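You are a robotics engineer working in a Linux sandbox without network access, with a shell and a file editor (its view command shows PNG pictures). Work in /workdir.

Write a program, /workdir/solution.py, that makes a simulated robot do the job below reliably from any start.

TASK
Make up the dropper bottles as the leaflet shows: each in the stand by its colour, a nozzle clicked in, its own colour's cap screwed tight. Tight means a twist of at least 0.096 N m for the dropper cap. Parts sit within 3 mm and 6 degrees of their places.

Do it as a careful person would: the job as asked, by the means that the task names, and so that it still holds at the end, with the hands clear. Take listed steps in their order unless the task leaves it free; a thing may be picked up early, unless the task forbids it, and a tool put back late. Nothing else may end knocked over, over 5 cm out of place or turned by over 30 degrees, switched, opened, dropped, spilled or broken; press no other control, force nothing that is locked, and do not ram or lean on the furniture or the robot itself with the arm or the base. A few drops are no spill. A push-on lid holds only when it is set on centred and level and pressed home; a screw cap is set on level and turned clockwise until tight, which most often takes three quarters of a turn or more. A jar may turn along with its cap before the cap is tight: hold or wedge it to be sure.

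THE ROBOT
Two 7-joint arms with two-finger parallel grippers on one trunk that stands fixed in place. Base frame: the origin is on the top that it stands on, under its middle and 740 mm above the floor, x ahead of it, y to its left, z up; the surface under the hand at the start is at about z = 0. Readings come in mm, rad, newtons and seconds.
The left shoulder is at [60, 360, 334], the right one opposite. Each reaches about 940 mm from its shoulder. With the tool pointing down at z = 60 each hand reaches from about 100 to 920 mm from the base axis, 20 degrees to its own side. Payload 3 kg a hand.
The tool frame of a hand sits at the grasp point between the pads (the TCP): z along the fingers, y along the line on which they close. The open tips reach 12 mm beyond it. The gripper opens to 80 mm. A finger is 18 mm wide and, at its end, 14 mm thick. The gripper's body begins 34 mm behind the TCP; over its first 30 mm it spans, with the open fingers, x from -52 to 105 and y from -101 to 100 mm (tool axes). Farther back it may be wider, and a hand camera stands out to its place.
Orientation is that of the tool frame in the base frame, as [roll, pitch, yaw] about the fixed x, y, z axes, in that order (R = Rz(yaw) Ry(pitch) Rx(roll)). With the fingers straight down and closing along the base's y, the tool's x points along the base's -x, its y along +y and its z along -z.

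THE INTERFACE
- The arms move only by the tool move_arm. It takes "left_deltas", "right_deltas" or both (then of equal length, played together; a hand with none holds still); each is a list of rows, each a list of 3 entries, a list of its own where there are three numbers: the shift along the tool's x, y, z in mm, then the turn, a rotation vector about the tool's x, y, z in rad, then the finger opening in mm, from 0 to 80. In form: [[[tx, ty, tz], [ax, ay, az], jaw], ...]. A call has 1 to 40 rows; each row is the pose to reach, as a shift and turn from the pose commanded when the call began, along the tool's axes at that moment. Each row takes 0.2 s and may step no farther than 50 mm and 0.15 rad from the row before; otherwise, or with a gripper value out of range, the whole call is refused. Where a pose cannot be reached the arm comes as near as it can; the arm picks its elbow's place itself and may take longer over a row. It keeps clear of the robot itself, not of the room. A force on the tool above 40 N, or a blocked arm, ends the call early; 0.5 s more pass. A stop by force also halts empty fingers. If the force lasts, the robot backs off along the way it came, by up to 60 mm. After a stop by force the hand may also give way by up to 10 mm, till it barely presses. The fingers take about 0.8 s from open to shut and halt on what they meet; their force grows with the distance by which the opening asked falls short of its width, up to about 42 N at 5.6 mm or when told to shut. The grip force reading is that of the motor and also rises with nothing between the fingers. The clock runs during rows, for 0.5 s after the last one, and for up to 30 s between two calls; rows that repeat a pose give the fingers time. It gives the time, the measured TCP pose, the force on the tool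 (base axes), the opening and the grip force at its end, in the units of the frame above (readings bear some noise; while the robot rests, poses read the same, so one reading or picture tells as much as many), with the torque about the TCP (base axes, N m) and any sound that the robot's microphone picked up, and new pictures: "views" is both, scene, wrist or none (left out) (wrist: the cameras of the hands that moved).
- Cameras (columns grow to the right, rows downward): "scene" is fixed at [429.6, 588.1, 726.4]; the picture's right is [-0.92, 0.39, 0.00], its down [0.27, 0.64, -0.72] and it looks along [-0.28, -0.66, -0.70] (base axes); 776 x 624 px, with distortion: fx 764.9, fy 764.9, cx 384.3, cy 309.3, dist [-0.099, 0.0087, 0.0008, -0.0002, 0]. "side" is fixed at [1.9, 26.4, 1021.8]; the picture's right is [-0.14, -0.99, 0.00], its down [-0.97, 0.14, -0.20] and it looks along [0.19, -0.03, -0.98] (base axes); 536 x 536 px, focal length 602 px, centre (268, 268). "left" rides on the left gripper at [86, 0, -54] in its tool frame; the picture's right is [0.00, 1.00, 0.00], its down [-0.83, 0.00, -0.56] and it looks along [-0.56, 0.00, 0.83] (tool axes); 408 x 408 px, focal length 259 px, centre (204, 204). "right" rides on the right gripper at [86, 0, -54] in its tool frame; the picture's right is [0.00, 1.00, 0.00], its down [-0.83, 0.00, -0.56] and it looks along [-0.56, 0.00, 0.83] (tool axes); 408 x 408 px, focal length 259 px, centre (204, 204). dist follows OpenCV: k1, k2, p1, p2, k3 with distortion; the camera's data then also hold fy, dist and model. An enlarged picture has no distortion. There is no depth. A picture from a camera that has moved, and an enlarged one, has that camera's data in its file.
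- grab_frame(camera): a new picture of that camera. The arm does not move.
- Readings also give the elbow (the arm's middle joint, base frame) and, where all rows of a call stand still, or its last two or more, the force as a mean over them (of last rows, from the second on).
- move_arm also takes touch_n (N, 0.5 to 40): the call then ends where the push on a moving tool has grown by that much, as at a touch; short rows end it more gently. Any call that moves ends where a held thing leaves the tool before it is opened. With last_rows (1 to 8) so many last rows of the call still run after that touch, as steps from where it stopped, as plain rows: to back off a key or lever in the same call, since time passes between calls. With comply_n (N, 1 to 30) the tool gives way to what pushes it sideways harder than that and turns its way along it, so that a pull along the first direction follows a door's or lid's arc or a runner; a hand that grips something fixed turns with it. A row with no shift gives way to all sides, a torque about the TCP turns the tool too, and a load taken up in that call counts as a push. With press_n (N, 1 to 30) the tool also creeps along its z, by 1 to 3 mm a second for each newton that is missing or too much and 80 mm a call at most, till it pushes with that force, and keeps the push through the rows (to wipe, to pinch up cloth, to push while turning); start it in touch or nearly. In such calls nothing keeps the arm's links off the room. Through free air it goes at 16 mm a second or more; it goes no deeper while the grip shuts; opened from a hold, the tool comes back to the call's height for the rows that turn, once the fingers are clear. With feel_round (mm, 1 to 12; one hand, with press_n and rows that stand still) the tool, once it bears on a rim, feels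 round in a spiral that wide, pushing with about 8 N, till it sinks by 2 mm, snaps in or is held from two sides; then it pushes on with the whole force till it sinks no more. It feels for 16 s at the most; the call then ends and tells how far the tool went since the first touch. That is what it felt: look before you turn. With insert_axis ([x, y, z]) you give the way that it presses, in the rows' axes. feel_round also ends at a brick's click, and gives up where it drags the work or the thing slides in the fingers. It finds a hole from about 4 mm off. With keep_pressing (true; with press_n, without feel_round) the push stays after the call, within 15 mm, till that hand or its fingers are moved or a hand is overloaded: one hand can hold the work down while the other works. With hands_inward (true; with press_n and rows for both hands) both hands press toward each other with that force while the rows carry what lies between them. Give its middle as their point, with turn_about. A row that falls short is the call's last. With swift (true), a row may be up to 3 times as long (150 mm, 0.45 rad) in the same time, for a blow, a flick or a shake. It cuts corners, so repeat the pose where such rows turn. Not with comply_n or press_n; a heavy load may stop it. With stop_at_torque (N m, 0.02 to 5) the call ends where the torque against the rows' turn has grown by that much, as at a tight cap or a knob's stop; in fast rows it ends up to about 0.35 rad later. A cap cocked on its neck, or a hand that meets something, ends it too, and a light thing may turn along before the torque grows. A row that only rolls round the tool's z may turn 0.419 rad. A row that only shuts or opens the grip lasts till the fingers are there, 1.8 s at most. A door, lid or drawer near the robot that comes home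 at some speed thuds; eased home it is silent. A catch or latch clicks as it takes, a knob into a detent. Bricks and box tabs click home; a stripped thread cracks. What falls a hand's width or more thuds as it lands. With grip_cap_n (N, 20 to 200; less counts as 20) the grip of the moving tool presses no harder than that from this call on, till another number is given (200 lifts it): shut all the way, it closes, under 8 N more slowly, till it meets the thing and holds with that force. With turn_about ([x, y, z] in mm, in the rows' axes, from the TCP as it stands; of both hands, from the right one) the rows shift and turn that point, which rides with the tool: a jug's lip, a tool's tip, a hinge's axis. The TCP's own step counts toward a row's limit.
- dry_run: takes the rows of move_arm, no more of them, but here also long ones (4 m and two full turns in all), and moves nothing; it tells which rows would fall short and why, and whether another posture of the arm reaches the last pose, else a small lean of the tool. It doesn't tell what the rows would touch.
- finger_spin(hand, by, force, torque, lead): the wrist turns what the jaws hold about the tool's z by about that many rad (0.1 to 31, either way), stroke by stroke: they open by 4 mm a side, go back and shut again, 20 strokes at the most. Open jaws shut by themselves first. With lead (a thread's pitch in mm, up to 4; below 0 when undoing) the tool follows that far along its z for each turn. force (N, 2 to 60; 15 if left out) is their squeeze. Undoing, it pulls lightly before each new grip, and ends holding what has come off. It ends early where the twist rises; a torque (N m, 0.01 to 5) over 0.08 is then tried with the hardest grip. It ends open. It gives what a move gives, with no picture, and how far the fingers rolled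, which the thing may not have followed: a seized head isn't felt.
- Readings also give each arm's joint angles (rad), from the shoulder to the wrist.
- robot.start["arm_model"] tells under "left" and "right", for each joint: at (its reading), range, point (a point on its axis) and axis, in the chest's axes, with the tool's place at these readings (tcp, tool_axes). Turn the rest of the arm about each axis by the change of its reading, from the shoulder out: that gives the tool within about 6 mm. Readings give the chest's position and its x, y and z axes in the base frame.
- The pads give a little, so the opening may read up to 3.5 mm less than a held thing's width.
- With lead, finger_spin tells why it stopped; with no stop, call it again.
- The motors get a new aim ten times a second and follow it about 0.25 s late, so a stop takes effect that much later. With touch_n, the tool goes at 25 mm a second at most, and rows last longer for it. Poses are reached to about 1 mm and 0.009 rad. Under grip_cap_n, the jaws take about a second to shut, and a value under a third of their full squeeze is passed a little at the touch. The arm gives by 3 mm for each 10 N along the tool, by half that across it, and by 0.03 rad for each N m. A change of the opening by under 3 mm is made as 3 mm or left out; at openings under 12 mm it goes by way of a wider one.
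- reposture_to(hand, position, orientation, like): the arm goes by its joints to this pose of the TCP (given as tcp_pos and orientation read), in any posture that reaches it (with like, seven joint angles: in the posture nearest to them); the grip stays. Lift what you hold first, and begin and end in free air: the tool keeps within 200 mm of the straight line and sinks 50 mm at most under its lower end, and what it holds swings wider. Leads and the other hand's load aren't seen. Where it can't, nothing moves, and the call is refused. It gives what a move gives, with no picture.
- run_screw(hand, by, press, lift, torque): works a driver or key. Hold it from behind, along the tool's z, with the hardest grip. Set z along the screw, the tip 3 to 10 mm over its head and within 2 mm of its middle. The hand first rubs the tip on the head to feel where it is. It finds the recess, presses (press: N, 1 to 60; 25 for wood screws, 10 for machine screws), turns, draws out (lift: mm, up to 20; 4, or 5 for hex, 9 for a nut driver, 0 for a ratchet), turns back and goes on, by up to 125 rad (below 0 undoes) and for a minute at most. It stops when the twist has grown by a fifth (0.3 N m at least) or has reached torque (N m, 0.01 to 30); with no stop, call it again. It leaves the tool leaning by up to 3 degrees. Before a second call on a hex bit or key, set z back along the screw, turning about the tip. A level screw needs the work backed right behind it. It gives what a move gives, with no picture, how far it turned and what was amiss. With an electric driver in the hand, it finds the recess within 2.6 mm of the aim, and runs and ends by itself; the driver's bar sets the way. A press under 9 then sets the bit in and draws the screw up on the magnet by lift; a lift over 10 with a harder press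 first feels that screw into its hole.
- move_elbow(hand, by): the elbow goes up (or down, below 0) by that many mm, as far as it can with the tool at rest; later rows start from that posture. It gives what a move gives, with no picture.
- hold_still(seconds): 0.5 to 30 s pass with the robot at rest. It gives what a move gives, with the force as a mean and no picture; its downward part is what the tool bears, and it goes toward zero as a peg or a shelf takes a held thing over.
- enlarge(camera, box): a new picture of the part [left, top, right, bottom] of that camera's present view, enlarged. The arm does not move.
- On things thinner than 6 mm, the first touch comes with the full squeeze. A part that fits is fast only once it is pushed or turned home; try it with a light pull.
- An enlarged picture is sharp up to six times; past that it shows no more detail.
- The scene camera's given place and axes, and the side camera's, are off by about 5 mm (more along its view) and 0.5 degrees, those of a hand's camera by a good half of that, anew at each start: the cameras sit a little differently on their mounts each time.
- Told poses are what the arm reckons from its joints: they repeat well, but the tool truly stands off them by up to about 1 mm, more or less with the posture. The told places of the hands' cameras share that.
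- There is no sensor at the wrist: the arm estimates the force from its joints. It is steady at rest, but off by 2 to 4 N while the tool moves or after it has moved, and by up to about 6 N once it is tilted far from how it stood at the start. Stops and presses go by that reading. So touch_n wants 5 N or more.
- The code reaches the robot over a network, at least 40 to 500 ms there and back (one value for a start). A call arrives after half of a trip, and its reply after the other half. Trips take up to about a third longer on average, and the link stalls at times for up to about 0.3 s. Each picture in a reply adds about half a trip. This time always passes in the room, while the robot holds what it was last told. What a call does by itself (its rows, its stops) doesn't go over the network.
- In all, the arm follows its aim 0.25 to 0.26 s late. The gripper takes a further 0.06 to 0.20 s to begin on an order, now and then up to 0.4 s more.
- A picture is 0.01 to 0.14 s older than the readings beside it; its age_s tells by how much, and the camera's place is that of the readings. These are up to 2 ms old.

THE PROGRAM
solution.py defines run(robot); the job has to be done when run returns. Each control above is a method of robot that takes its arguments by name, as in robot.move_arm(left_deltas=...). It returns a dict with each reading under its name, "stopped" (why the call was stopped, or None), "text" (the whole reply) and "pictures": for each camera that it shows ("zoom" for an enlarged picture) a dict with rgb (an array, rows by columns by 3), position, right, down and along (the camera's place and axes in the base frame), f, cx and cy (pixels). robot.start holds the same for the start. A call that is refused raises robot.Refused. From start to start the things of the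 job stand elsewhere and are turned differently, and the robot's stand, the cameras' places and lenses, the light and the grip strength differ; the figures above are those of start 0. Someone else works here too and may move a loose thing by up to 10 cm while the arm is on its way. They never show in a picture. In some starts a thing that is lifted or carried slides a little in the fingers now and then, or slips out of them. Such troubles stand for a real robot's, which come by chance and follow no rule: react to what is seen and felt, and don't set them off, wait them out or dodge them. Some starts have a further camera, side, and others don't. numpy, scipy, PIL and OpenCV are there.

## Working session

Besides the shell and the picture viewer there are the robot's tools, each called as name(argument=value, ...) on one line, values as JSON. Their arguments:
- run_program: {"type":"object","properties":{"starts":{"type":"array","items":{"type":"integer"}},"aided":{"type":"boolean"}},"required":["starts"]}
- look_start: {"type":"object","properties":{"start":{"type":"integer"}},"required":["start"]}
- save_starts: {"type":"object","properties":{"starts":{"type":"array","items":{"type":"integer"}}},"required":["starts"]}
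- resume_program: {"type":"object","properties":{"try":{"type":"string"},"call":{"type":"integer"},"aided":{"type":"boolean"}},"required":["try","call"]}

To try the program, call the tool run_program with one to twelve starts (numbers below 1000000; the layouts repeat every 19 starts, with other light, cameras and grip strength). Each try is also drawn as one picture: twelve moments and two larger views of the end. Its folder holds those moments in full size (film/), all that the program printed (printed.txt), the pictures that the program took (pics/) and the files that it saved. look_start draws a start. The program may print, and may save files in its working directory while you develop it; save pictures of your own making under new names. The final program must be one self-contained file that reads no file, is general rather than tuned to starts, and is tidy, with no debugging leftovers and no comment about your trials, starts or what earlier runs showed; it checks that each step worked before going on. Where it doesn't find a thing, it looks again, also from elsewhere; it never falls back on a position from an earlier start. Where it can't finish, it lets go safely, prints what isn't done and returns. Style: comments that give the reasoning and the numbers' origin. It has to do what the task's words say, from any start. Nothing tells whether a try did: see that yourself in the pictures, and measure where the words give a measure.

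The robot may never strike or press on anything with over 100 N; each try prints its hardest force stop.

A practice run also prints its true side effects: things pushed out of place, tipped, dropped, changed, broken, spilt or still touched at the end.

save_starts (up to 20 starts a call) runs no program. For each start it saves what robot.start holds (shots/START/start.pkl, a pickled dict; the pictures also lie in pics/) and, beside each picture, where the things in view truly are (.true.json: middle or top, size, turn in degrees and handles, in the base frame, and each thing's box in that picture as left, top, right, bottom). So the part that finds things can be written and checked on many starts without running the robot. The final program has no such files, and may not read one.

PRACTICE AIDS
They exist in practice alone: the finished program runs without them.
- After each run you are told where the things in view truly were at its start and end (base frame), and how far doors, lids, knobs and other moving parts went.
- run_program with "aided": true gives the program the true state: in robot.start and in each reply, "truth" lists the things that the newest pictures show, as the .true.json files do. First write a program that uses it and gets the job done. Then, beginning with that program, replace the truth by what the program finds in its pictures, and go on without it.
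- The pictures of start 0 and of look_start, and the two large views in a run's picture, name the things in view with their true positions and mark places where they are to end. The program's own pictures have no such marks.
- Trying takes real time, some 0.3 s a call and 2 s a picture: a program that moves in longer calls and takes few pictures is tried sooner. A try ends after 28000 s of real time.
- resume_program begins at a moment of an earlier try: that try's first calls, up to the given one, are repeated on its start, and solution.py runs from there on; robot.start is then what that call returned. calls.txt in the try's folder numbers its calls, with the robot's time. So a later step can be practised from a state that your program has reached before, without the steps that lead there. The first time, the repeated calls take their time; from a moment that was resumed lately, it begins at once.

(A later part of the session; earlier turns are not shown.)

```bash
cd /workdir && cat src/p4_arm.py
```

```text
# ---------------------------------------------------------------- the arms

TIP = 12.                 # the fingertips reach this far beyond the TCP
FINGER_HALF = 9.          # half a finger's width
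PALM = -34.               # where the gripper's body begins


def finger_points(openings):
    """For each opening, the fingers' surface in the tool frame: 14 mm thick at the tip, about 26 mm at the root."""
    finger = np.vstack([corners(np.linspace(-FINGER_HALF, FINGER_HALF, 4),
                                np.linspace(0, np.interp(z, (PALM, -6, TIP), (26, 15.5, 14)), 3), [z])
                        for z in (TIP, 7, 1, -6, -14, -24)])
    finger = finger + np.reshape(openings, (-1, 1, 1)) / 2 * Y
    return np.concatenate([finger, finger * (1, -1, 1)], 1)


# The rest of the hand, by its least and greatest corners in the tool frame; together they have the told spans.
HAND_BOXES = np.array([((-32, -101, -100), (32, 101, PALM)),    # body
                       ((-52, -45, -72), (-32, 45, -39)),       # the block on its back
                       ((50, -22, -88), (106, 22, -44))])       # camera
HAND_POINTS = np.vstack([corners(*[np.linspace(low[k], high[k], int((high[k] - low[k]) / 16) + 2) for k in (0, 1)],
                                 (low[2], high[2])) for low, high in HAND_BOXES])
WRIST_BALLS = np.array([(0, 0, -135, 60), (0, 0, -175, 62), (0, 0, -225, 60)], float)    # x, y, z, radius
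FOREARM_BALLS = ((0., 85), (0.25, 80), (0.5, 70), (0.75, 70), (1., 85))    # share of the way to the elbow, radius
BASES = [post(shift(60, y), 80, 0, 330) for y in (-360, 360)]              # the columns under the shoulders


class Chain:
    """An arm's kinematics, for many postures at once."""

    def __init__(self, model, chest):
        self.zero = np.array(model['at'])
        self.low, self.high = np.array(model['range']).T
        self.points = carry(chest, model['point'])
        self.axes = np.array([unit(chest[:3, :3] @ axis) for axis in model['axis']])
        self.tool = chest @ aimed(model['tcp'], model['tool_axes'][2], model['tool_axes'][0])

    def forward(self, joints):
        """Tool poses, and a point and the direction of each joint's axis."""
        place = np.tile(np.eye(4), (len(joints), 1, 1))
        points, axes = [], []
        for point, axis, angles in zip(self.points, self.axes, (joints - self.zero).T):
            points.append(place[:, :3, :3] @ point + place[:, :3, 3])
            axes.append(place[:, :3, :3] @ axis)
            cross = np.cross(np.eye(3), axis)
            place[:, :3, :3] @= (np.eye(3) + np.sin(angles)[:, None, None] * cross
                                 + (1 - np.cos(angles))[:, None, None] * (cross @ cross))
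            place[:, :3, 3] = points[-1] - place[:, :3, :3] @ point
        return place @ self.tool, np.stack(points, 1), np.stack(axes, 1)

    def solve(self, goals, seeds=None):
        """Postures for the goals by damped least squares, and which of them truly get there.

        Without seeds the search starts elbow up and facing the goal, and the last joint is wrapped into its range.
        """
        goals = np.asarray(goals)
        if seeds is None:
            wrist = goals[:, :2, 3] - 200 * goals[:, :2, 2] - self.points[0, :2]
            joints = np.tile([0, 0, 0, 2.2, 0, 1., 0], (len(goals), 1))
            joints[:, 0] = np.arctan2(wrist[:, 1], wrist[:, 0]) * np.sign(self.axes[0, 2])
        else:
            joints = np.broadcast_to(seeds, (len(goals), 7)).copy()
        low, high = self.low + 0.06, self.high - 0.06
        middle = (low + high) / 2
        for count in range(36 if seeds is None else 16):
            tools, points, axes = self.forward(joints)
            errors = np.c_[(goals[:, :3, 3] - tools[:, :3, 3]) / 300,
                           rotation_of(goals[:, :3, :3] @ tools[:, :3, :3].transpose(0, 2, 1))]
            slopes = np.concatenate([np.cross(axes, tools[:, None, :3, 3] - points) / 300, axes], 2)
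            loose = seeds is None and count < 12
            # The spare freedom keeps the elbow up and the joints off their stops.
            drift = 0.3 * (np.clip(joints, low + 0.3, high - 0.3) - joints)
            drift[:, 2] -= 0.15 * joints[:, 2]
            drift[:, 6] *= not loose
            wanted = errors - np.einsum('nji,nj->ni', slopes, drift)
            gram = slopes.transpose(0, 2, 1) @ slopes + 1e-4 * np.eye(6)
            step = drift + (slopes @ np.linalg.solve(gram, wanted[..., None]))[..., 0]
            joints = joints + step / np.maximum(np.abs(step).max(1, keepdims=True) / 0.5, 1)
            if loose:
                joints[:, 6] = (joints[:, 6] - middle[6] + np.pi) % (2 * np.pi) + middle[6] - np.pi
            joints[:, :7 - loose] = np.clip(joints, low, high)[:, :7 - loose]
        return joints, np.linalg.norm(errors, axis=1) < 0.006

    def balls(self, joints):
        """Centres and radii of the balls that wrap wrist and forearm."""
        tools, points, _ = self.forward(joints)
        wrist = WRIST_BALLS[:, :3] @ tools[:, :3, :3].transpose(0, 2, 1) + tools[:, None, :3, 3]
        shares, radii = np.array(FOREARM_BALLS).T
        forearm = points[:, 5, None] + shares[:, None] * (points[:, 3] - points[:, 5])[:, None]
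        return np.concatenate([wrist, forearm], 1), np.r_[WRIST_BALLS[:, 3], radii]


def clearance(points, blocks, radii=0., enough=40.):
    """For each set of points, the least distance to the blocks (enough at most)."""
    room = np.full(len(points), enough)
    middles = (points.min(1) + points.max(1)) / 2
    extents = np.linalg.norm(points.max(1) - middles, axis=1) + np.max(radii)
    for block in blocks:
        near = block.distance(middles) < extents + room
        if near.any():
            room[near] = np.minimum(room[near], (block.distance(points[near]) - radii).min(1))
    return room


def placed(tools, points):
    tools = np.asarray(tools)
    return points @ tools[:, :3, :3].transpose(0, 2, 1) + tools[:, None, :3, 3]


def finger_blocks(tool, opening):
    """Each finger as its end, and its thicker root."""
    return [Block(tool @ shift(0, side * (opening / 2 + half), z), (FINGER_HALF, half, length))
            for side in (-1, 1) for half, z, length in ((7.5, 3, 9), (13, -20, 14))]


def hand_blocks(tool, opening):
    return finger_blocks(tool, opening) + [Block(tool @ shift(*(low + high) / 2), (high - low) / 2)
                                           for low, high in HAND_BOXES] + [post(tool, 50, -270, -100)]


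def pointing_down(x, y, z, tilt):
    """A tool pose with the fingers closing along y and tilted toward the robot, so that the camera looks down."""
    return shift(x, y, z) @ turn(Y * (np.pi + tilt))


class Arm:
    """One arm with its gripper and camera. Both arms share the dict of the latest readings."""

    def __init__(self, robot, name, readings):
        self.robot, self.name, self.readings = robot, name, readings
        self.side = 1 if name == 'left' else -1
        axes = readings['chest axes']
        self.chain = Chain(readings['arm_model'][name], aimed(readings['chest position'], axes[2], axes[0]))
        self.base = BASES[self.side > 0]
        self.home = self.chain.solve([pointing_down(340, self.side * 400, 500, 0.3)])[0][0]    # clear of the other arm
        self.mount, self.table = MOUNT, None    # the camera's seat, and the table's colour in its pictures
        self.jaw = 80.
        self.load = None                        # the part that it holds, and the tool's pose in that part's frame
        self.exit = None                        # while it is among things: the pose to which it can go straight back
        self.still = False
        self.sounds = ''

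    @property
    def tool(self):
        place = shift(*self.readings[self.name + '_tcp_pos'])
        place[:3, :3] = Rotation.from_euler('xyz', self.readings[self.name + '_orientation']).as_matrix()
        return place

    @property
    def joints(self):
        return np.array(self.readings[self.name + '_joint angles'])

    @property
    def opening(self):
        return self.readings[self.name + '_grip_width']

    @property
    def force(self):
        return np.array(self.readings[self.name + '_contact_force'])

    @property
    def held(self):
        part, hold = self.load
        return part.at(self.tool @ inverse(hold))

    def blocks(self, joints):
        """The whole arm in that posture, for the other arm to miss."""
        tools, points, axes = self.chain.forward(joints[None])
        shoulder, elbow, wrist = points[0, [1, 3, 5]]
        links = [post(aimed(start, end - start), 70, -60, np.linalg.norm(end - start) + 60)
                 for start, end in ((shoulder, elbow), (elbow, wrist))]
        return [self.base, post(aimed(shoulder, axes[0, 1]), 62, -130, 130)] + links + hand_blocks(tools[0], self.opening)

    def call(self, control, **arguments):
        try:
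            reply = getattr(self.robot, control)(**arguments)
        except self.robot.Refused as refusal:
            raise Changed(f'the {self.name} arm refuses: {refusal}') from None
        self.readings.update(reply)
        self.still = control == 'hold_still'
        self.sounds += ''.join(line for line in reply['text'].split('\n') if line.startswith('heard'))
        if self.load and self.opening < 3:
            part, self.load = self.load[0], None
            raise Trouble(f'the {part} slipped out of the {self.name} hand')
        return reply

    def rest(self):
        if not self.still:
            self.call('hold_still', seconds=0.5)

    def step(self, steps, **options):
        """One row for each step from the pose last commanded, which under a force is not the pose reached."""
        rows = [[step[:3, 3].tolist(), rotation_of(step).tolist(), float(self.jaw)] for step in steps]
        return self.call('move_arm', **{self.name + '_deltas': rows}, **options)

    def play(self, poses, **options):
        return self.step(inverse(self.tool) @ np.asarray(poses), **options)

    def line(self, goal, stride):
        """Poses from here to the goal, stride mm a row and turns in proportion (a row may be 50 mm, 0.15 rad)."""
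        distance, angle = apart(self.tool, goal)
        count = int(max(distance / stride, angle / min(0.13, stride / 150))) + 1
        return [between(self.tool, goal, (k + 1) / count) for k in range(count)]

    def follow(self, poses, **options):
        """Go through the poses. Trouble if the arm is stopped or falls short."""
        for start in range(0, len(poses), 20):
            reply = self.play(poses[start:start + 20], **options)
            if reply['stopped']:
                raise Trouble(f'the {self.name} arm was stopped: {reply["stopped"]}')
        distance, angle = apart(self.tool, poses[-1])
        if distance > 12 or angle > 0.08:
            raise Changed(f'the {self.name} arm fell short by {distance:.0f} mm and {angle:.2f} rad')

    def move(self, goal, stride=30., **options):
        self.follow(self.line(goal, stride), **options)

    def settle(self, goal, **options):
        """Go to the goal and take out what the joints' friction leaves, by halves since they move in jerks."""
        self.move(goal, 20, **options)
        for _ in range(4):
            self.rest()
            distance, angle = apart(self.tool, goal)
            if distance < 0.55 and angle < 0.008:
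                return
            self.move(between(self.tool, goal, 0.5 if distance < 2 else 1))
        distance, angle = apart(self.tool, goal)
        if distance > 1.5 or angle > 0.03:
            raise Trouble(f'the {self.name} arm cannot get to its place')

    def withdraw(self):
        if self.exit is not None:
            goal, self.exit = self.exit, None
            self.move(goal, 15)

    def grip(self, opening, force=200):
        self.jaw = opening
        self.step([shift()], grip_cap_n=force)
        self.rest()

    def repose(self, joints):
        """Go by the joints to the last of these postures; in halves, if the robot will not do it in one."""
        tool = self.chain.forward(joints[-1:])[0][0]
        try:
            reply = self.call('reposture_to', hand=self.name, position=tool[:3, 3].tolist(), like=joints[-1].tolist(),
                              orientation=Rotation.from_matrix(tool[:3, :3]).as_euler('xyz').tolist())
        except Changed:
            if len(joints) < 6:
                raise
            for half in np.array_split(joints, 2):
                self.repose(half)
            return
        if reply['stopped']:
            raise Trouble(f'the {self.name} arm was stopped: {reply["stopped"]}')

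    def fingers(self):
        """The two fingers as convex pieces in the base frame, a little enlarged."""
        inner = self.opening / 2
        pieces = [np.r_[corners((-9.3, 9.3), (inner - 1, inner + 14.5), (-6, 10.5)),
                        corners((-7, 7), (inner - 1, inner + 14), [11.7])],
                  np.r_[corners((-9.3, 9.3), (inner + 7, inner + 15.5), [-5]),
                        corners((-11, 11), (inner + 1, inner + 27), [PALM])]]
        return [carry(self.tool, piece * (1, side, 1)) for piece in pieces for side in (-1, 1)]

    def picture(self, point=None, radius=None):
        """The whole picture or an enlarged one round that point (68 px of it at least: six times)."""
        self.rest()
        if point is None:
            return self.robot.grab_frame(camera=self.name)['pictures'][self.name]
        whole = self.readings['whole'][self.name]
        local = carry(inverse(self.tool @ self.mount), point)
        size, scale = np.array(whole['rgb'].shape[1::-1]), whole['f'] / max(local[2], 1)
        half = int(np.clip(radius * scale, 34, size.min() // 2))
        u, v = np.clip(np.round([whole['cx'], whole['cy']] + local[:2] * scale), half, size - half).astype(int).tolist()
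        return self.robot.enlarge(camera=self.name, box=[u - half, v - half, u + half, v + half])['pictures']['zoom']

    def look(self, point=None, radius=None):
        picture = self.picture(point, radius)
        return View(picture, self.tool @ self.mount, self.fingers(), self.table)

    def panorama(self):
        """The whole picture three times enlarged, from nine parts that are matched to it in exposure."""
        whole = self.picture()
        height, width = (size // 3 for size in whole['rgb'].shape[:2])
        tiles = []
        for v, u in itertools.product((0, height, 2 * height), (0, width, 2 * width)):
            tile = self.robot.enlarge(camera=self.name, box=[u, v, u + width, v + height])['pictures']['zoom']
            wanted, got = (cv2.resize(image, (12, 12), interpolation=cv2.INTER_AREA) + 1.
                           for image in (whole['rgb'][v:v + height, u:u + width], tile['rgb']))
            gain = np.median(wanted / got, (0, 1))
            tiles.append(dict(tile, rgb=np.clip(tile['rgb'] * gain + 0.5, 0, 255).astype(np.uint8)))
        rgb = np.vstack([np.hstack([tile['rgb'] for tile in tiles[k:k + 3]]) for k in (0, 3, 6)])
        view = View(dict(tiles[0], rgb=rgb), self.tool @ self.mount, self.fingers(), self.table)
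        if self.table is None:      # most of the strip in front of the robot is bare table
            pixels = view.project(corners(np.arange(150, 400, 10), np.arange(-450, 451, 10), [0]))
            view.table = self.table = [np.median(sample(channel, pixels[view.shows(pixels)]))
                                       for channel in (view.green, view.warm)]
        return view

    def calibrate(self):
        """Find the camera's seat from the fingers, nearly shut and wide open."""
        shots = []
        for opening, spots, radius in ((16, [0], 26), (80, [-47, 47], 15)):
            self.grip(opening)
            shots += [(self.picture(carry(self.tool, (8, y, 2)), radius), self.opening) for y in spots]
        self.mount = calibrate(shots)
```

```bash
cd /workdir && cat src/p7_job.py
```

```text
# ---------------------------------------------------------------- the job

GRIP = 25.          # N: holds every part firmly and does not squash the thin cap
TOUCH = 10.         # N: well over the 2 to 4 N by which the force reading drifts
GIVE = 0.3          # mm by which the arm gives for each N along the tool
TWIST = 0.3         # N m: three times what counts as tight, and clear of the torque reading's noise
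# Poses for looking over the table (x, y on the arm's own side, z, tilt); the second pair if the first is not enough.
LOOKOUTS = (((350, 360, 400, 0.55), (350, 80, 400, 0.42)), ((450, 240, 400, 0.65), (270, -30, 340, 0.4)))


class Job:
    def __init__(self, robot):
        readings = dict(robot.start, whole=robot.start['pictures'])
        self.arms = [Arm(robot, name, readings) for name in ('left', 'right')]
        self.table = Table()
        self.failures = []      # tool poses at which a grasp has failed
        self.pending = None     # the colour whose next part may be on its seat, but is not known to be home

    # ------------------------------------------------------------ getting about

    def other(self, arm):
        return self.arms[arm is self.arms[0]]

    def idle(self, arm):
        """The other arm's blocks while it waits at home."""
        return self.other(arm).blocks(self.other(arm).home)

    def travel(self, arm, goal):
        if np.abs(goal - arm.joints).max() < 0.05:
            return
        other = self.other(arm)
        blocks = self.table.blocks() + other.blocks(other.joints) + (other.held.blocks() if other.load else [])
        legs, level = route(arm, goal, blocks)
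        for joints, tools in legs:
            if level:
                arm.follow(tools)
            else:
                arm.repose(joints)

    def park(self, arm):
        self.travel(arm, arm.home)

    def clear(self):
        """From any state: both hands empty and at home."""
        for arm in self.arms:
            arm.load = arm.load if arm.opening > 3 else None
            arm.withdraw()
        for arm in sorted(self.arms, key=lambda arm: bool(arm.load)):
            if arm.load:
                self.put_down(arm)
            if self.table.leaflet is None and arm.tool[2, 3] < 390:     # nothing is known yet: straight up, over all
                arm.move(shift(-20, 0, 400 - arm.tool[2, 3]) @ arm.tool)
            self.park(arm)

    # ------------------------------------------------------------ looking

    def survey(self):
        views = []
        for lookouts in LOOKOUTS:
            for arm in self.arms:
                for x, y, z, tilt in lookouts:
                    self.travel(arm, arm.chain.solve([pointing_down(x, arm.side * y, z, tilt)])[0][0])
                    if arm.mount is MOUNT:
                        arm.calibrate()
                    arm.grip(80)
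                    views.append(arm.panorama())
                self.park(arm)
            try:
                self.table.read(views)
            except Trouble:
                if lookouts is LOOKOUTS[-1]:
                    raise
                continue
            if self.pending:
                self.resume(self.pending)
            if not self.table.missing():
                return

    def measure_fixtures(self, arm, part):
        """Where the fingers will pass close by the stand or the holder, the survey is not exact enough."""
        for thing in self.table.fixtures:
            if thing.blocks()[0].distance(part.middle) < 40:
                blocks = blocks_of(self.table.things(thing))
                thing.place, _ = fit([arm.look(part.middle, 70)], thing.shape, thing.place, (2, 2, 0, 0, 0, 0.02), 3, blocks)

    def measure_resting(self, part, views, radius=8):
        """Fit a resting part to the views of an approach. The newest has to show it, since it may have been moved."""
        blocks = blocks_of(self.table.things(part))
        found = refit(views, part, blocks)
        match = score(views[-1:], found, blocks)
        if len(views) == 1:     # from close by, it may turn out to rest in another way
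            better, other = identify(views, part.kind, part.colour, part.middle, self.table.fixtures, radius)
            if better > match + 0.08:
                match, found = better, other
        if match < MATCH - 0.1:
            raise Trouble(f'the {part} is no longer where it was')
        turned = part.kind == 'cap' and found.axis @ part.axis < 0     # its outline is the same both ways round
        part.place, part.leans = found.place @ turn(Y * np.pi * turned), found.leans
        if part.kind == 'cap':
            part.place = right_way_round(views, part)

    def measure_held(self, holder, views):
        """Fit the holder's load. The pads fix it along their y, but it may have slid or swung between them."""
        part, axes = holder.held, holder.tool[:3, :3]
        blocks = finger_blocks(holder.tool, holder.opening)
        best = 0, None
        for x, z, swing in [(0, 0, 0), *itertools.product((0, -4, 4), (0, -5, 5), (0, -0.2, 0.2))]:
            start = holder.tool @ shift(x, 0, z) @ turn(Y * swing) @ inverse(holder.load[1])
            place, match = fit(views, part.shape, start, (3, 1, 3, 0.02, 0.1, 0.02), 3, blocks, axes)
            best = max(best, (match, place), key=first)
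            if match > 0.7:
                break
        if best[0] < 0.4:
            raise Trouble(f'the {part} is not to be seen in the {holder.name} hand')
        return best[1]

    def measure_seat(self, arm, kind, colour):
        """Where a part has to go: by the stand for a bottle, else by the bottle's neck or its nozzle."""
        seat, stand = self.table.seat(kind, colour), self.table.stand
        if kind == 'bottle':
            views = [arm.look(stand.middle, 125), arm.look(seat[:3, 3] + (0, 0, STAND_HEIGHT), 50)]
            place, match = fit(views, STAND, stand.place, reach=5, blocks=blocks_of(self.table.things(stand) + [arm.held]))
            if match < 0.4:
                raise Trouble('the stand is no longer where it was')
            stand.place = place
            return self.table.seat(kind, colour)
        below = STEPS[STEPS.index(kind) - 1]
        place = self.look_at_seat(arm, below, colour, self.table.seat(below, colour), 3, 0)
        if place is None:
            raise Trouble(f'the {colour} {below} is no longer in its place')
        return shift(*place[:2, 3] - seat[:2, 3]) @ seat

    def look_at_seat(self, arm, kind, colour, seat, aside, over):
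        """The pose of a part that may be so far beside and over its seat; None if it does not show there."""
        shape = NECK if kind == 'bottle' else SHAPES[kind]
        blocks = blocks_of(self.table.things(colour) + ([arm.held] if arm.load else []))
        if kind == 'nozzle':
            blocks.append(post(seat, NECK_RADIUS, -20, 0))
        view = arm.look(carry(seat, shape.middle + Z * over / 2), shape.radius + 8 + over / 2)
        place, match = max((fit([view], shape, shift(z=z) @ seat, (aside, aside, over, 0, 0, 0), 3, blocks)
                            for z in range(0, over + 1, 4)), key=lambda found: found[1])
        return place if match > 0.35 else None

    # ------------------------------------------------------------ choosing what to do

    def ways(self, part, uses, table):
        """The ways in which either arm can take a part, cheapest first. What has failed before costs more."""
        options, found = grasps(part, uses), []
        for arm in self.arms:
            for way in ways_to_take(arm, part, options, table.blocks(part) + self.idle(arm)):
                gaps = (apart(part.place @ way.grasp.hold, tool) for tool in self.failures)
                found.append(way._replace(cost=way.cost + 3 * sum(far < 10 and angle < 0.3 for far, angle in gaps)))
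        return sorted(found, key=first)

    def seating(self, arm, kind, hold, colour):
        blocks = self.table.filled(kind).blocks(colour) + self.idle(arm)
        return way_to_seat(arm, kind, hold, self.table.seat(kind, colour), blocks)

    def direct(self, part, table):
        """The best way to put a part in without setting it down between: cost, way and colour; or None."""
        best = np.inf, None, None
        ways = self.ways(part, DIRECT, table)
        for colour in self.table.takers(part):
            for way in ways:
                if way.cost + 1 > best[0]:
                    break
                fitter, hold = ((way.arm, way.grasp.hold) if way.grasp.use == 'fit' else
                                (self.other(way.arm), top_hold(part.kind)))
                best = min(best, (way.cost + self.seating(fitter, part.kind, hold, colour)[0], way, colour), key=first)
        return best if best[0] < np.inf else None

    def advance(self):
        """Do the next thing. Parts in tight spots are moved out first, while the stand is still empty."""
        table = self.table
        kind = STEPS[min(table.stage.values())]
        for part in table.parts:
            if not self.direct(part, table.filled(part.kind)) and self.relocate(part):
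                return
        due = [part for part in table.parts if part.kind == kind]
        if not due:
            raise Trouble(f'no loose {kind} is to be seen')
        plans = [(*plan, part) for part in due if (plan := self.direct(part, table))]
        if plans:
            _, way, colour, part = min(plans, key=first)
            self.take(part, way)
            self.put_in(way.arm if way.grasp.use == 'fit' else self.hand_over(way.arm, colour), colour)
            return
        for part in sorted(table.parts, key=lambda part: np.linalg.norm(part.middle - due[0].middle)):
            if self.relocate(part):     # the parts are in each other's way
                return
        raise Trouble(f'there is no way to take the {due[0]}')

    # ------------------------------------------------------------ handling parts

    def take(self, part, way):
        """Go in along the fingers and look three times on the way; grip the part and lift it."""
        arm, grasp, views = way.arm, way.grasp, []
        goal = part.place @ grasp.hold
        self.failures.append(goal)      # struck off again if all goes well
        self.park(self.other(arm))
        self.travel(arm, way.joints)
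        arm.grip(grasp.opening)
        arm.exit = arm.tool
        self.measure_fixtures(arm, part)
        for back in (STANDOFF, 45, 16):
            arm.move(goal @ shift(z=-back), 20, touch_n=TOUCH)
            views.append(arm.look(part.middle, part.shape.radius + 5 + back / 10))
            self.measure_resting(part, views)
            alike = [option for option in grasps(part, [grasp.use])
                     if abs(option.opening - arm.jaw) < 1.5 and apart(part.place @ option.hold, goal)[1] < 0.12]
            ways = ways_to_take(arm, part, alike, self.table.blocks(part) + self.idle(arm))
            if not ways:
                raise Changed(f'the {part} cannot be taken as planned')
            grasp = min(ways, key=first).grasp
            goal = part.place @ grasp.hold
        arm.settle(goal @ shift(z=-10), touch_n=TOUCH)
        arm.settle(goal, touch_n=TOUCH)
        self.close(arm, part, grasp.width if grasp.use in DIRECT else None)
        self.table.parts.remove(part)
        arm.load, arm.exit = (part, grasp.hold), shift(z=LIFT) @ goal
        arm.withdraw()
        arm.rest()
        self.failures.pop()

    def close(self, arm, part, width):
        """Grip a part. The pads give, so the opening reads up to 3.5 mm less than its width."""
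        opening = arm.jaw
        arm.grip(0, GRIP)
        if arm.opening < 4 or (width and not width - 3.5 < arm.opening < width + 1.5):
            arm.grip(opening)
            raise Trouble(f'the {arm.name} hand did not get hold of the {part}')

    def release(self, arm):
        arm.load = None
        arm.grip(arm.opening + 10)

    def lower(self, arm, goal):
        """Lower the load until it touches, or to 3 mm under the goal. Gives the height left over the goal."""
        stopped = arm.play(arm.line(shift(z=-3) @ goal, 4), touch_n=8)['stopped']
        arm.rest()
        if not stopped:     # take the push out, or the hand would sink once it opens
            arm.play([shift(z=max(arm.tool[2, 3] - goal[2, 3] + 3, 0)) @ arm.tool])
        return arm.tool[2, 3] - goal[2, 3]

    def good_place(self, arm, part, hold, opening):
        """A free place from which the part can later be put in, with the posture over it; or None."""
        later = self.table.filled(part.kind)
        later.parts = [other for other in self.table.parts if other is not part]
        for place, joints in itertools.islice(ways_to_put(arm, part, hold, opening, later.blocks() + self.idle(arm)), 48):
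            plan = self.direct(part.at(place).laid_flat() if part.leans else part.at(place), later)
            if plan and plan[0] < 6:
                return place, joints
        return None

    def relocate(self, part):
        """Move a part to a good place. False if there is no way to."""
        ways = self.ways(part, ANY, self.table)
        for way in ways[:1] + [way for way in ways if way.arm is not ways[0].arm][:1] + ways[4:20:6]:
            if self.good_place(way.arm, part, way.grasp.hold, way.grasp.opening):
                self.take(part, way)
                self.put_down(way.arm)
                return True
        return False

    def put_down(self, arm):
        """Set the load down as it rested before, and look where it has come to rest."""
        part, hold = arm.load
        self.park(self.other(arm))
        found = (self.good_place(arm, part, hold, arm.opening + 12)
                 or next(ways_to_put(arm, part, hold, arm.opening + 12, self.table.blocks() + self.idle(arm)), None))
        if not found:
            raise Trouble(f'there is no free place for the {part}')
        place, joints = found
        self.travel(arm, joints)
        self.lower(arm, place @ hold)
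        self.release(arm)
        arm.exit = arm.tool @ shift(z=-STANDOFF)
        arm.withdraw()
        part = part.at(place)
        self.table.parts.append(part)
        self.measure_resting(part, [arm.look(part.middle, part.shape.radius + 30)], 25)

    def hand_over(self, giver, colour):
        """The other hand takes the load by its top, again with three looks on the way in. Gives that hand."""
        taker, part = self.other(giver), giver.load[0]
        near = giver.tool[:3, 3], self.table.seat(part.kind, colour)[:3, 3]
        giving, taking, hold = meeting(giver, taker, near, self.table.blocks())
        width, views = TOP_GRASP[part.kind][1], []
        self.travel(giver, giving)
        taker.grip(width + 12)
        self.travel(taker, taking)
        taker.exit = taker.tool
        for back in (STANDOFF, 45, 16):
            taker.move(giver.held.place @ hold @ shift(z=-back), 20, touch_n=TOUCH)
            views.append(taker.look(giver.held.middle, part.shape.radius + 5 + back / 10))
            giver.load = part, inverse(self.measure_held(giver, views)) @ giver.tool
        taker.settle(giver.held.place @ hold @ shift(z=-10), touch_n=TOUCH)
        taker.settle(giver.held.place @ hold, touch_n=TOUCH)
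        self.close(taker, part, width)
        self.release(giver)
        taker.load = part.at(shift(*taker.tool[:2, 3])), hold       # from now on it would be set down upright
        for arm in (taker, giver):
            arm.exit = arm.tool @ shift(z=-60)
        taker.withdraw()
        giver.withdraw()
        self.park(giver)
        return taker

    # ------------------------------------------------------------ putting parts in

    def put_in(self, arm, colour):
        part, hold = arm.load
        kind, self.pending = part.kind, colour
        cost, spin, joints = self.seating(arm, kind, hold, colour)
        if not np.isfinite(cost):
            raise Trouble(f'the {arm.name} arm cannot bring the {part} to its seat')
        self.travel(arm, joints)
        for attempt in range(4):
            hold = inverse(self.measure_held(arm, [arm.look(arm.held.middle, part.shape.radius + 8)])) @ arm.tool
            arm.load = part, hold
            seat = self.measure_seat(arm, kind, colour)
            goal = seat @ spin @ hold
            arm.exit = shift(z=HOVER[kind]) @ goal
            arm.settle(shift(z=ENTRY[kind]) @ goal, touch_n=TOUCH)
            if attempt >= 2:    # it has missed twice by sight alone
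                arm.step([shift()] * 10, press_n=8, feel_round=3)
            if kind == 'nozzle':
                entered = self.press(arm)
            else:               # a cap rests on its thread 8 mm over its seat, or on the nozzle's flange, which centres it
                entered = self.lower(arm, shift(z=8 * (kind == 'cap')) @ goal) < 8
            if entered:
                self.release(arm)
                self.finish(arm, kind, colour, seat)
                return
            arm.withdraw()
        raise Trouble(f'the {part} does not go in')

    def press(self, arm):
        """Push a nozzle down in steps of 2 mm, with the fingertips on its flange. False if it has not entered.

        It snaps in from 3 mm over its seat. On the neck's rim it stays over 5 mm, and then 30 N is enough.
        """
        idle, arm.sounds = arm.force[2], ''
        for _ in range(30):
            stopped = arm.play([shift(z=-2) @ arm.tool])['stopped']
            arm.rest()
            push, height = arm.force[2] - idle, arm.tool[2, 3] - TIP - FLANGE_HEIGHT - MOUTH
            home = 'snap' in arm.sounds or height < 1
            if stopped or push > (20 if home else 30 if height > 5 else 45):
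                break
        arm.play([shift(z=GIVE * max(push, 0)) @ arm.tool])
        return home or height <= 5

    def screw(self, arm, colour, seat):
        """Turn a cap clockwise, stroke by stroke, until the twist has stopped it twice and it is all the way down.

        The square pocket keeps the bottle from turning; pressing down keeps the stand from turning.
        """
        stops = 0
        for stroke in range(24):
            arm.grip(40)
            back, _ = free_roll(arm, self.table.blocks(colour) + self.idle(arm))
            if back > 0.2:
                arm.step([turn(-Z * angle) for angle in np.arange(back, 0, -0.35)[::-1]])
            place = self.look_at_seat(arm, 'cap', colour, seat, 0.7, 16)
            if place is None:
                raise Trouble(f'the {colour} cap is not on its bottle')
            height = place[2, 3] - seat[2, 3]
            if stops >= 2 and height < 1.5:
                return
            arm.settle(aimed(seat[:3, 3] + Z * (height + TOP_GRASP['cap'][0]), -Z, arm.tool[:3, 0]), touch_n=TOUCH)
            _, forth = free_roll(arm, self.table.blocks(colour) + self.idle(arm))
            arm.grip(0, 28)
            if arm.opening < 2 * CAP_RADIUS - 4:
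                raise Trouble(f'the {arm.name} hand did not get hold of the {colour} cap')
            # The pitch is 3 mm. The last 3 rad go slowly, since a stop takes effect a quarter of a second late.
            fast = np.clip(height / 3 * 2 * np.pi - 3, 0, forth) * (stops == 0)
            angles = np.r_[np.arange(0.2, fast, 0.2), np.arange(fast + 0.06, forth, 0.06)]
            stopped = False
            for done, part in zip(np.r_[0, angles[39::40]], np.split(angles, range(40, len(angles), 40))):
                stopped = stopped or arm.step([turn(Z * (angle - done)) for angle in part], stop_at_torque=TWIST,
                                              press_n=16 if stroke else 6)['stopped']
            stops = stops + 1 if stopped else 0
            if stops > 4:
                break
        arm.grip(40)
        raise Trouble(f'the {colour} cap does not go down on its thread')

    def finish(self, arm, kind, colour, seat):
        """With the open hand round a part on its seat: finish the step, draw back and see that the part is home."""
        if kind == 'cap':
            self.screw(arm, colour, seat)
        arm.withdraw()
        place = self.look_at_seat(arm, kind, colour, seat, 1.5 if kind == 'bottle' else 0.7, 4)
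        if place is None or np.abs(place[:3, 3] - seat[:3, 3]).max() > (3 if kind == 'bottle' else 2):
            raise Trouble(f'the {colour} {kind} is not home')
        self.table.stage[colour] += 1
        self.pending = None

    def resume(self, colour):
        """After trouble, a part that is not on the table may be on its seat: look, and finish it there."""
        kind = STEPS[self.table.stage[colour]]
        if (kind, None if kind == 'nozzle' else colour) in self.table.missing():
            hold, (_, width) = top_hold(kind), TOP_GRASP[kind]
            cost, spin, joints, arm = min(((*self.seating(arm, kind, hold, colour), arm) for arm in self.arms), key=first)
            if not np.isfinite(cost):
                raise Trouble(f'neither arm reaches the seat of the {colour} {kind}')
            arm.grip(width + 14)
            self.travel(arm, joints)
            seat = self.table.seat(kind, colour)
            place = self.look_at_seat(arm, kind, colour, seat, 2, 16)
            if place is not None:
                seat, arm.exit = shift(*place[:2, 3] - seat[:2, 3]) @ seat, arm.tool
                if kind != 'bottle':
                    arm.settle(place @ spin @ hold, touch_n=TOUCH)
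                if kind == 'nozzle':
                    self.close(arm, kind, width)
                    self.press(arm)
                    self.release(arm)
                self.finish(arm, kind, colour, seat)
            self.park(arm)
        self.pending = None

    def work(self):
        self.clear()
        self.survey()
        for _ in range(30):     # nine parts, some of them moved first
            if not self.table.wanted():
                return
            try:
                self.advance()
            except Changed as change:
                print(f'{change}; planning anew')
                self.clear()
        raise Trouble('the work does not get on')


def run(robot):
    job = Job(robot)
    for _ in range(12):
        try:
            job.work()
            break
        except Trouble as trouble:
            print(f'{trouble}; looking again')
    for _ in range(3):
        try:
            job.clear()
            break
        except Trouble as trouble:
            print(trouble)
    left = [f'{colour} {kind}' for colour in COLOURS for kind in STEPS[job.table.stage[colour]:]]
    print('Not done: ' + ', '.join(left) if left else 'All three bottles are made up.')
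```

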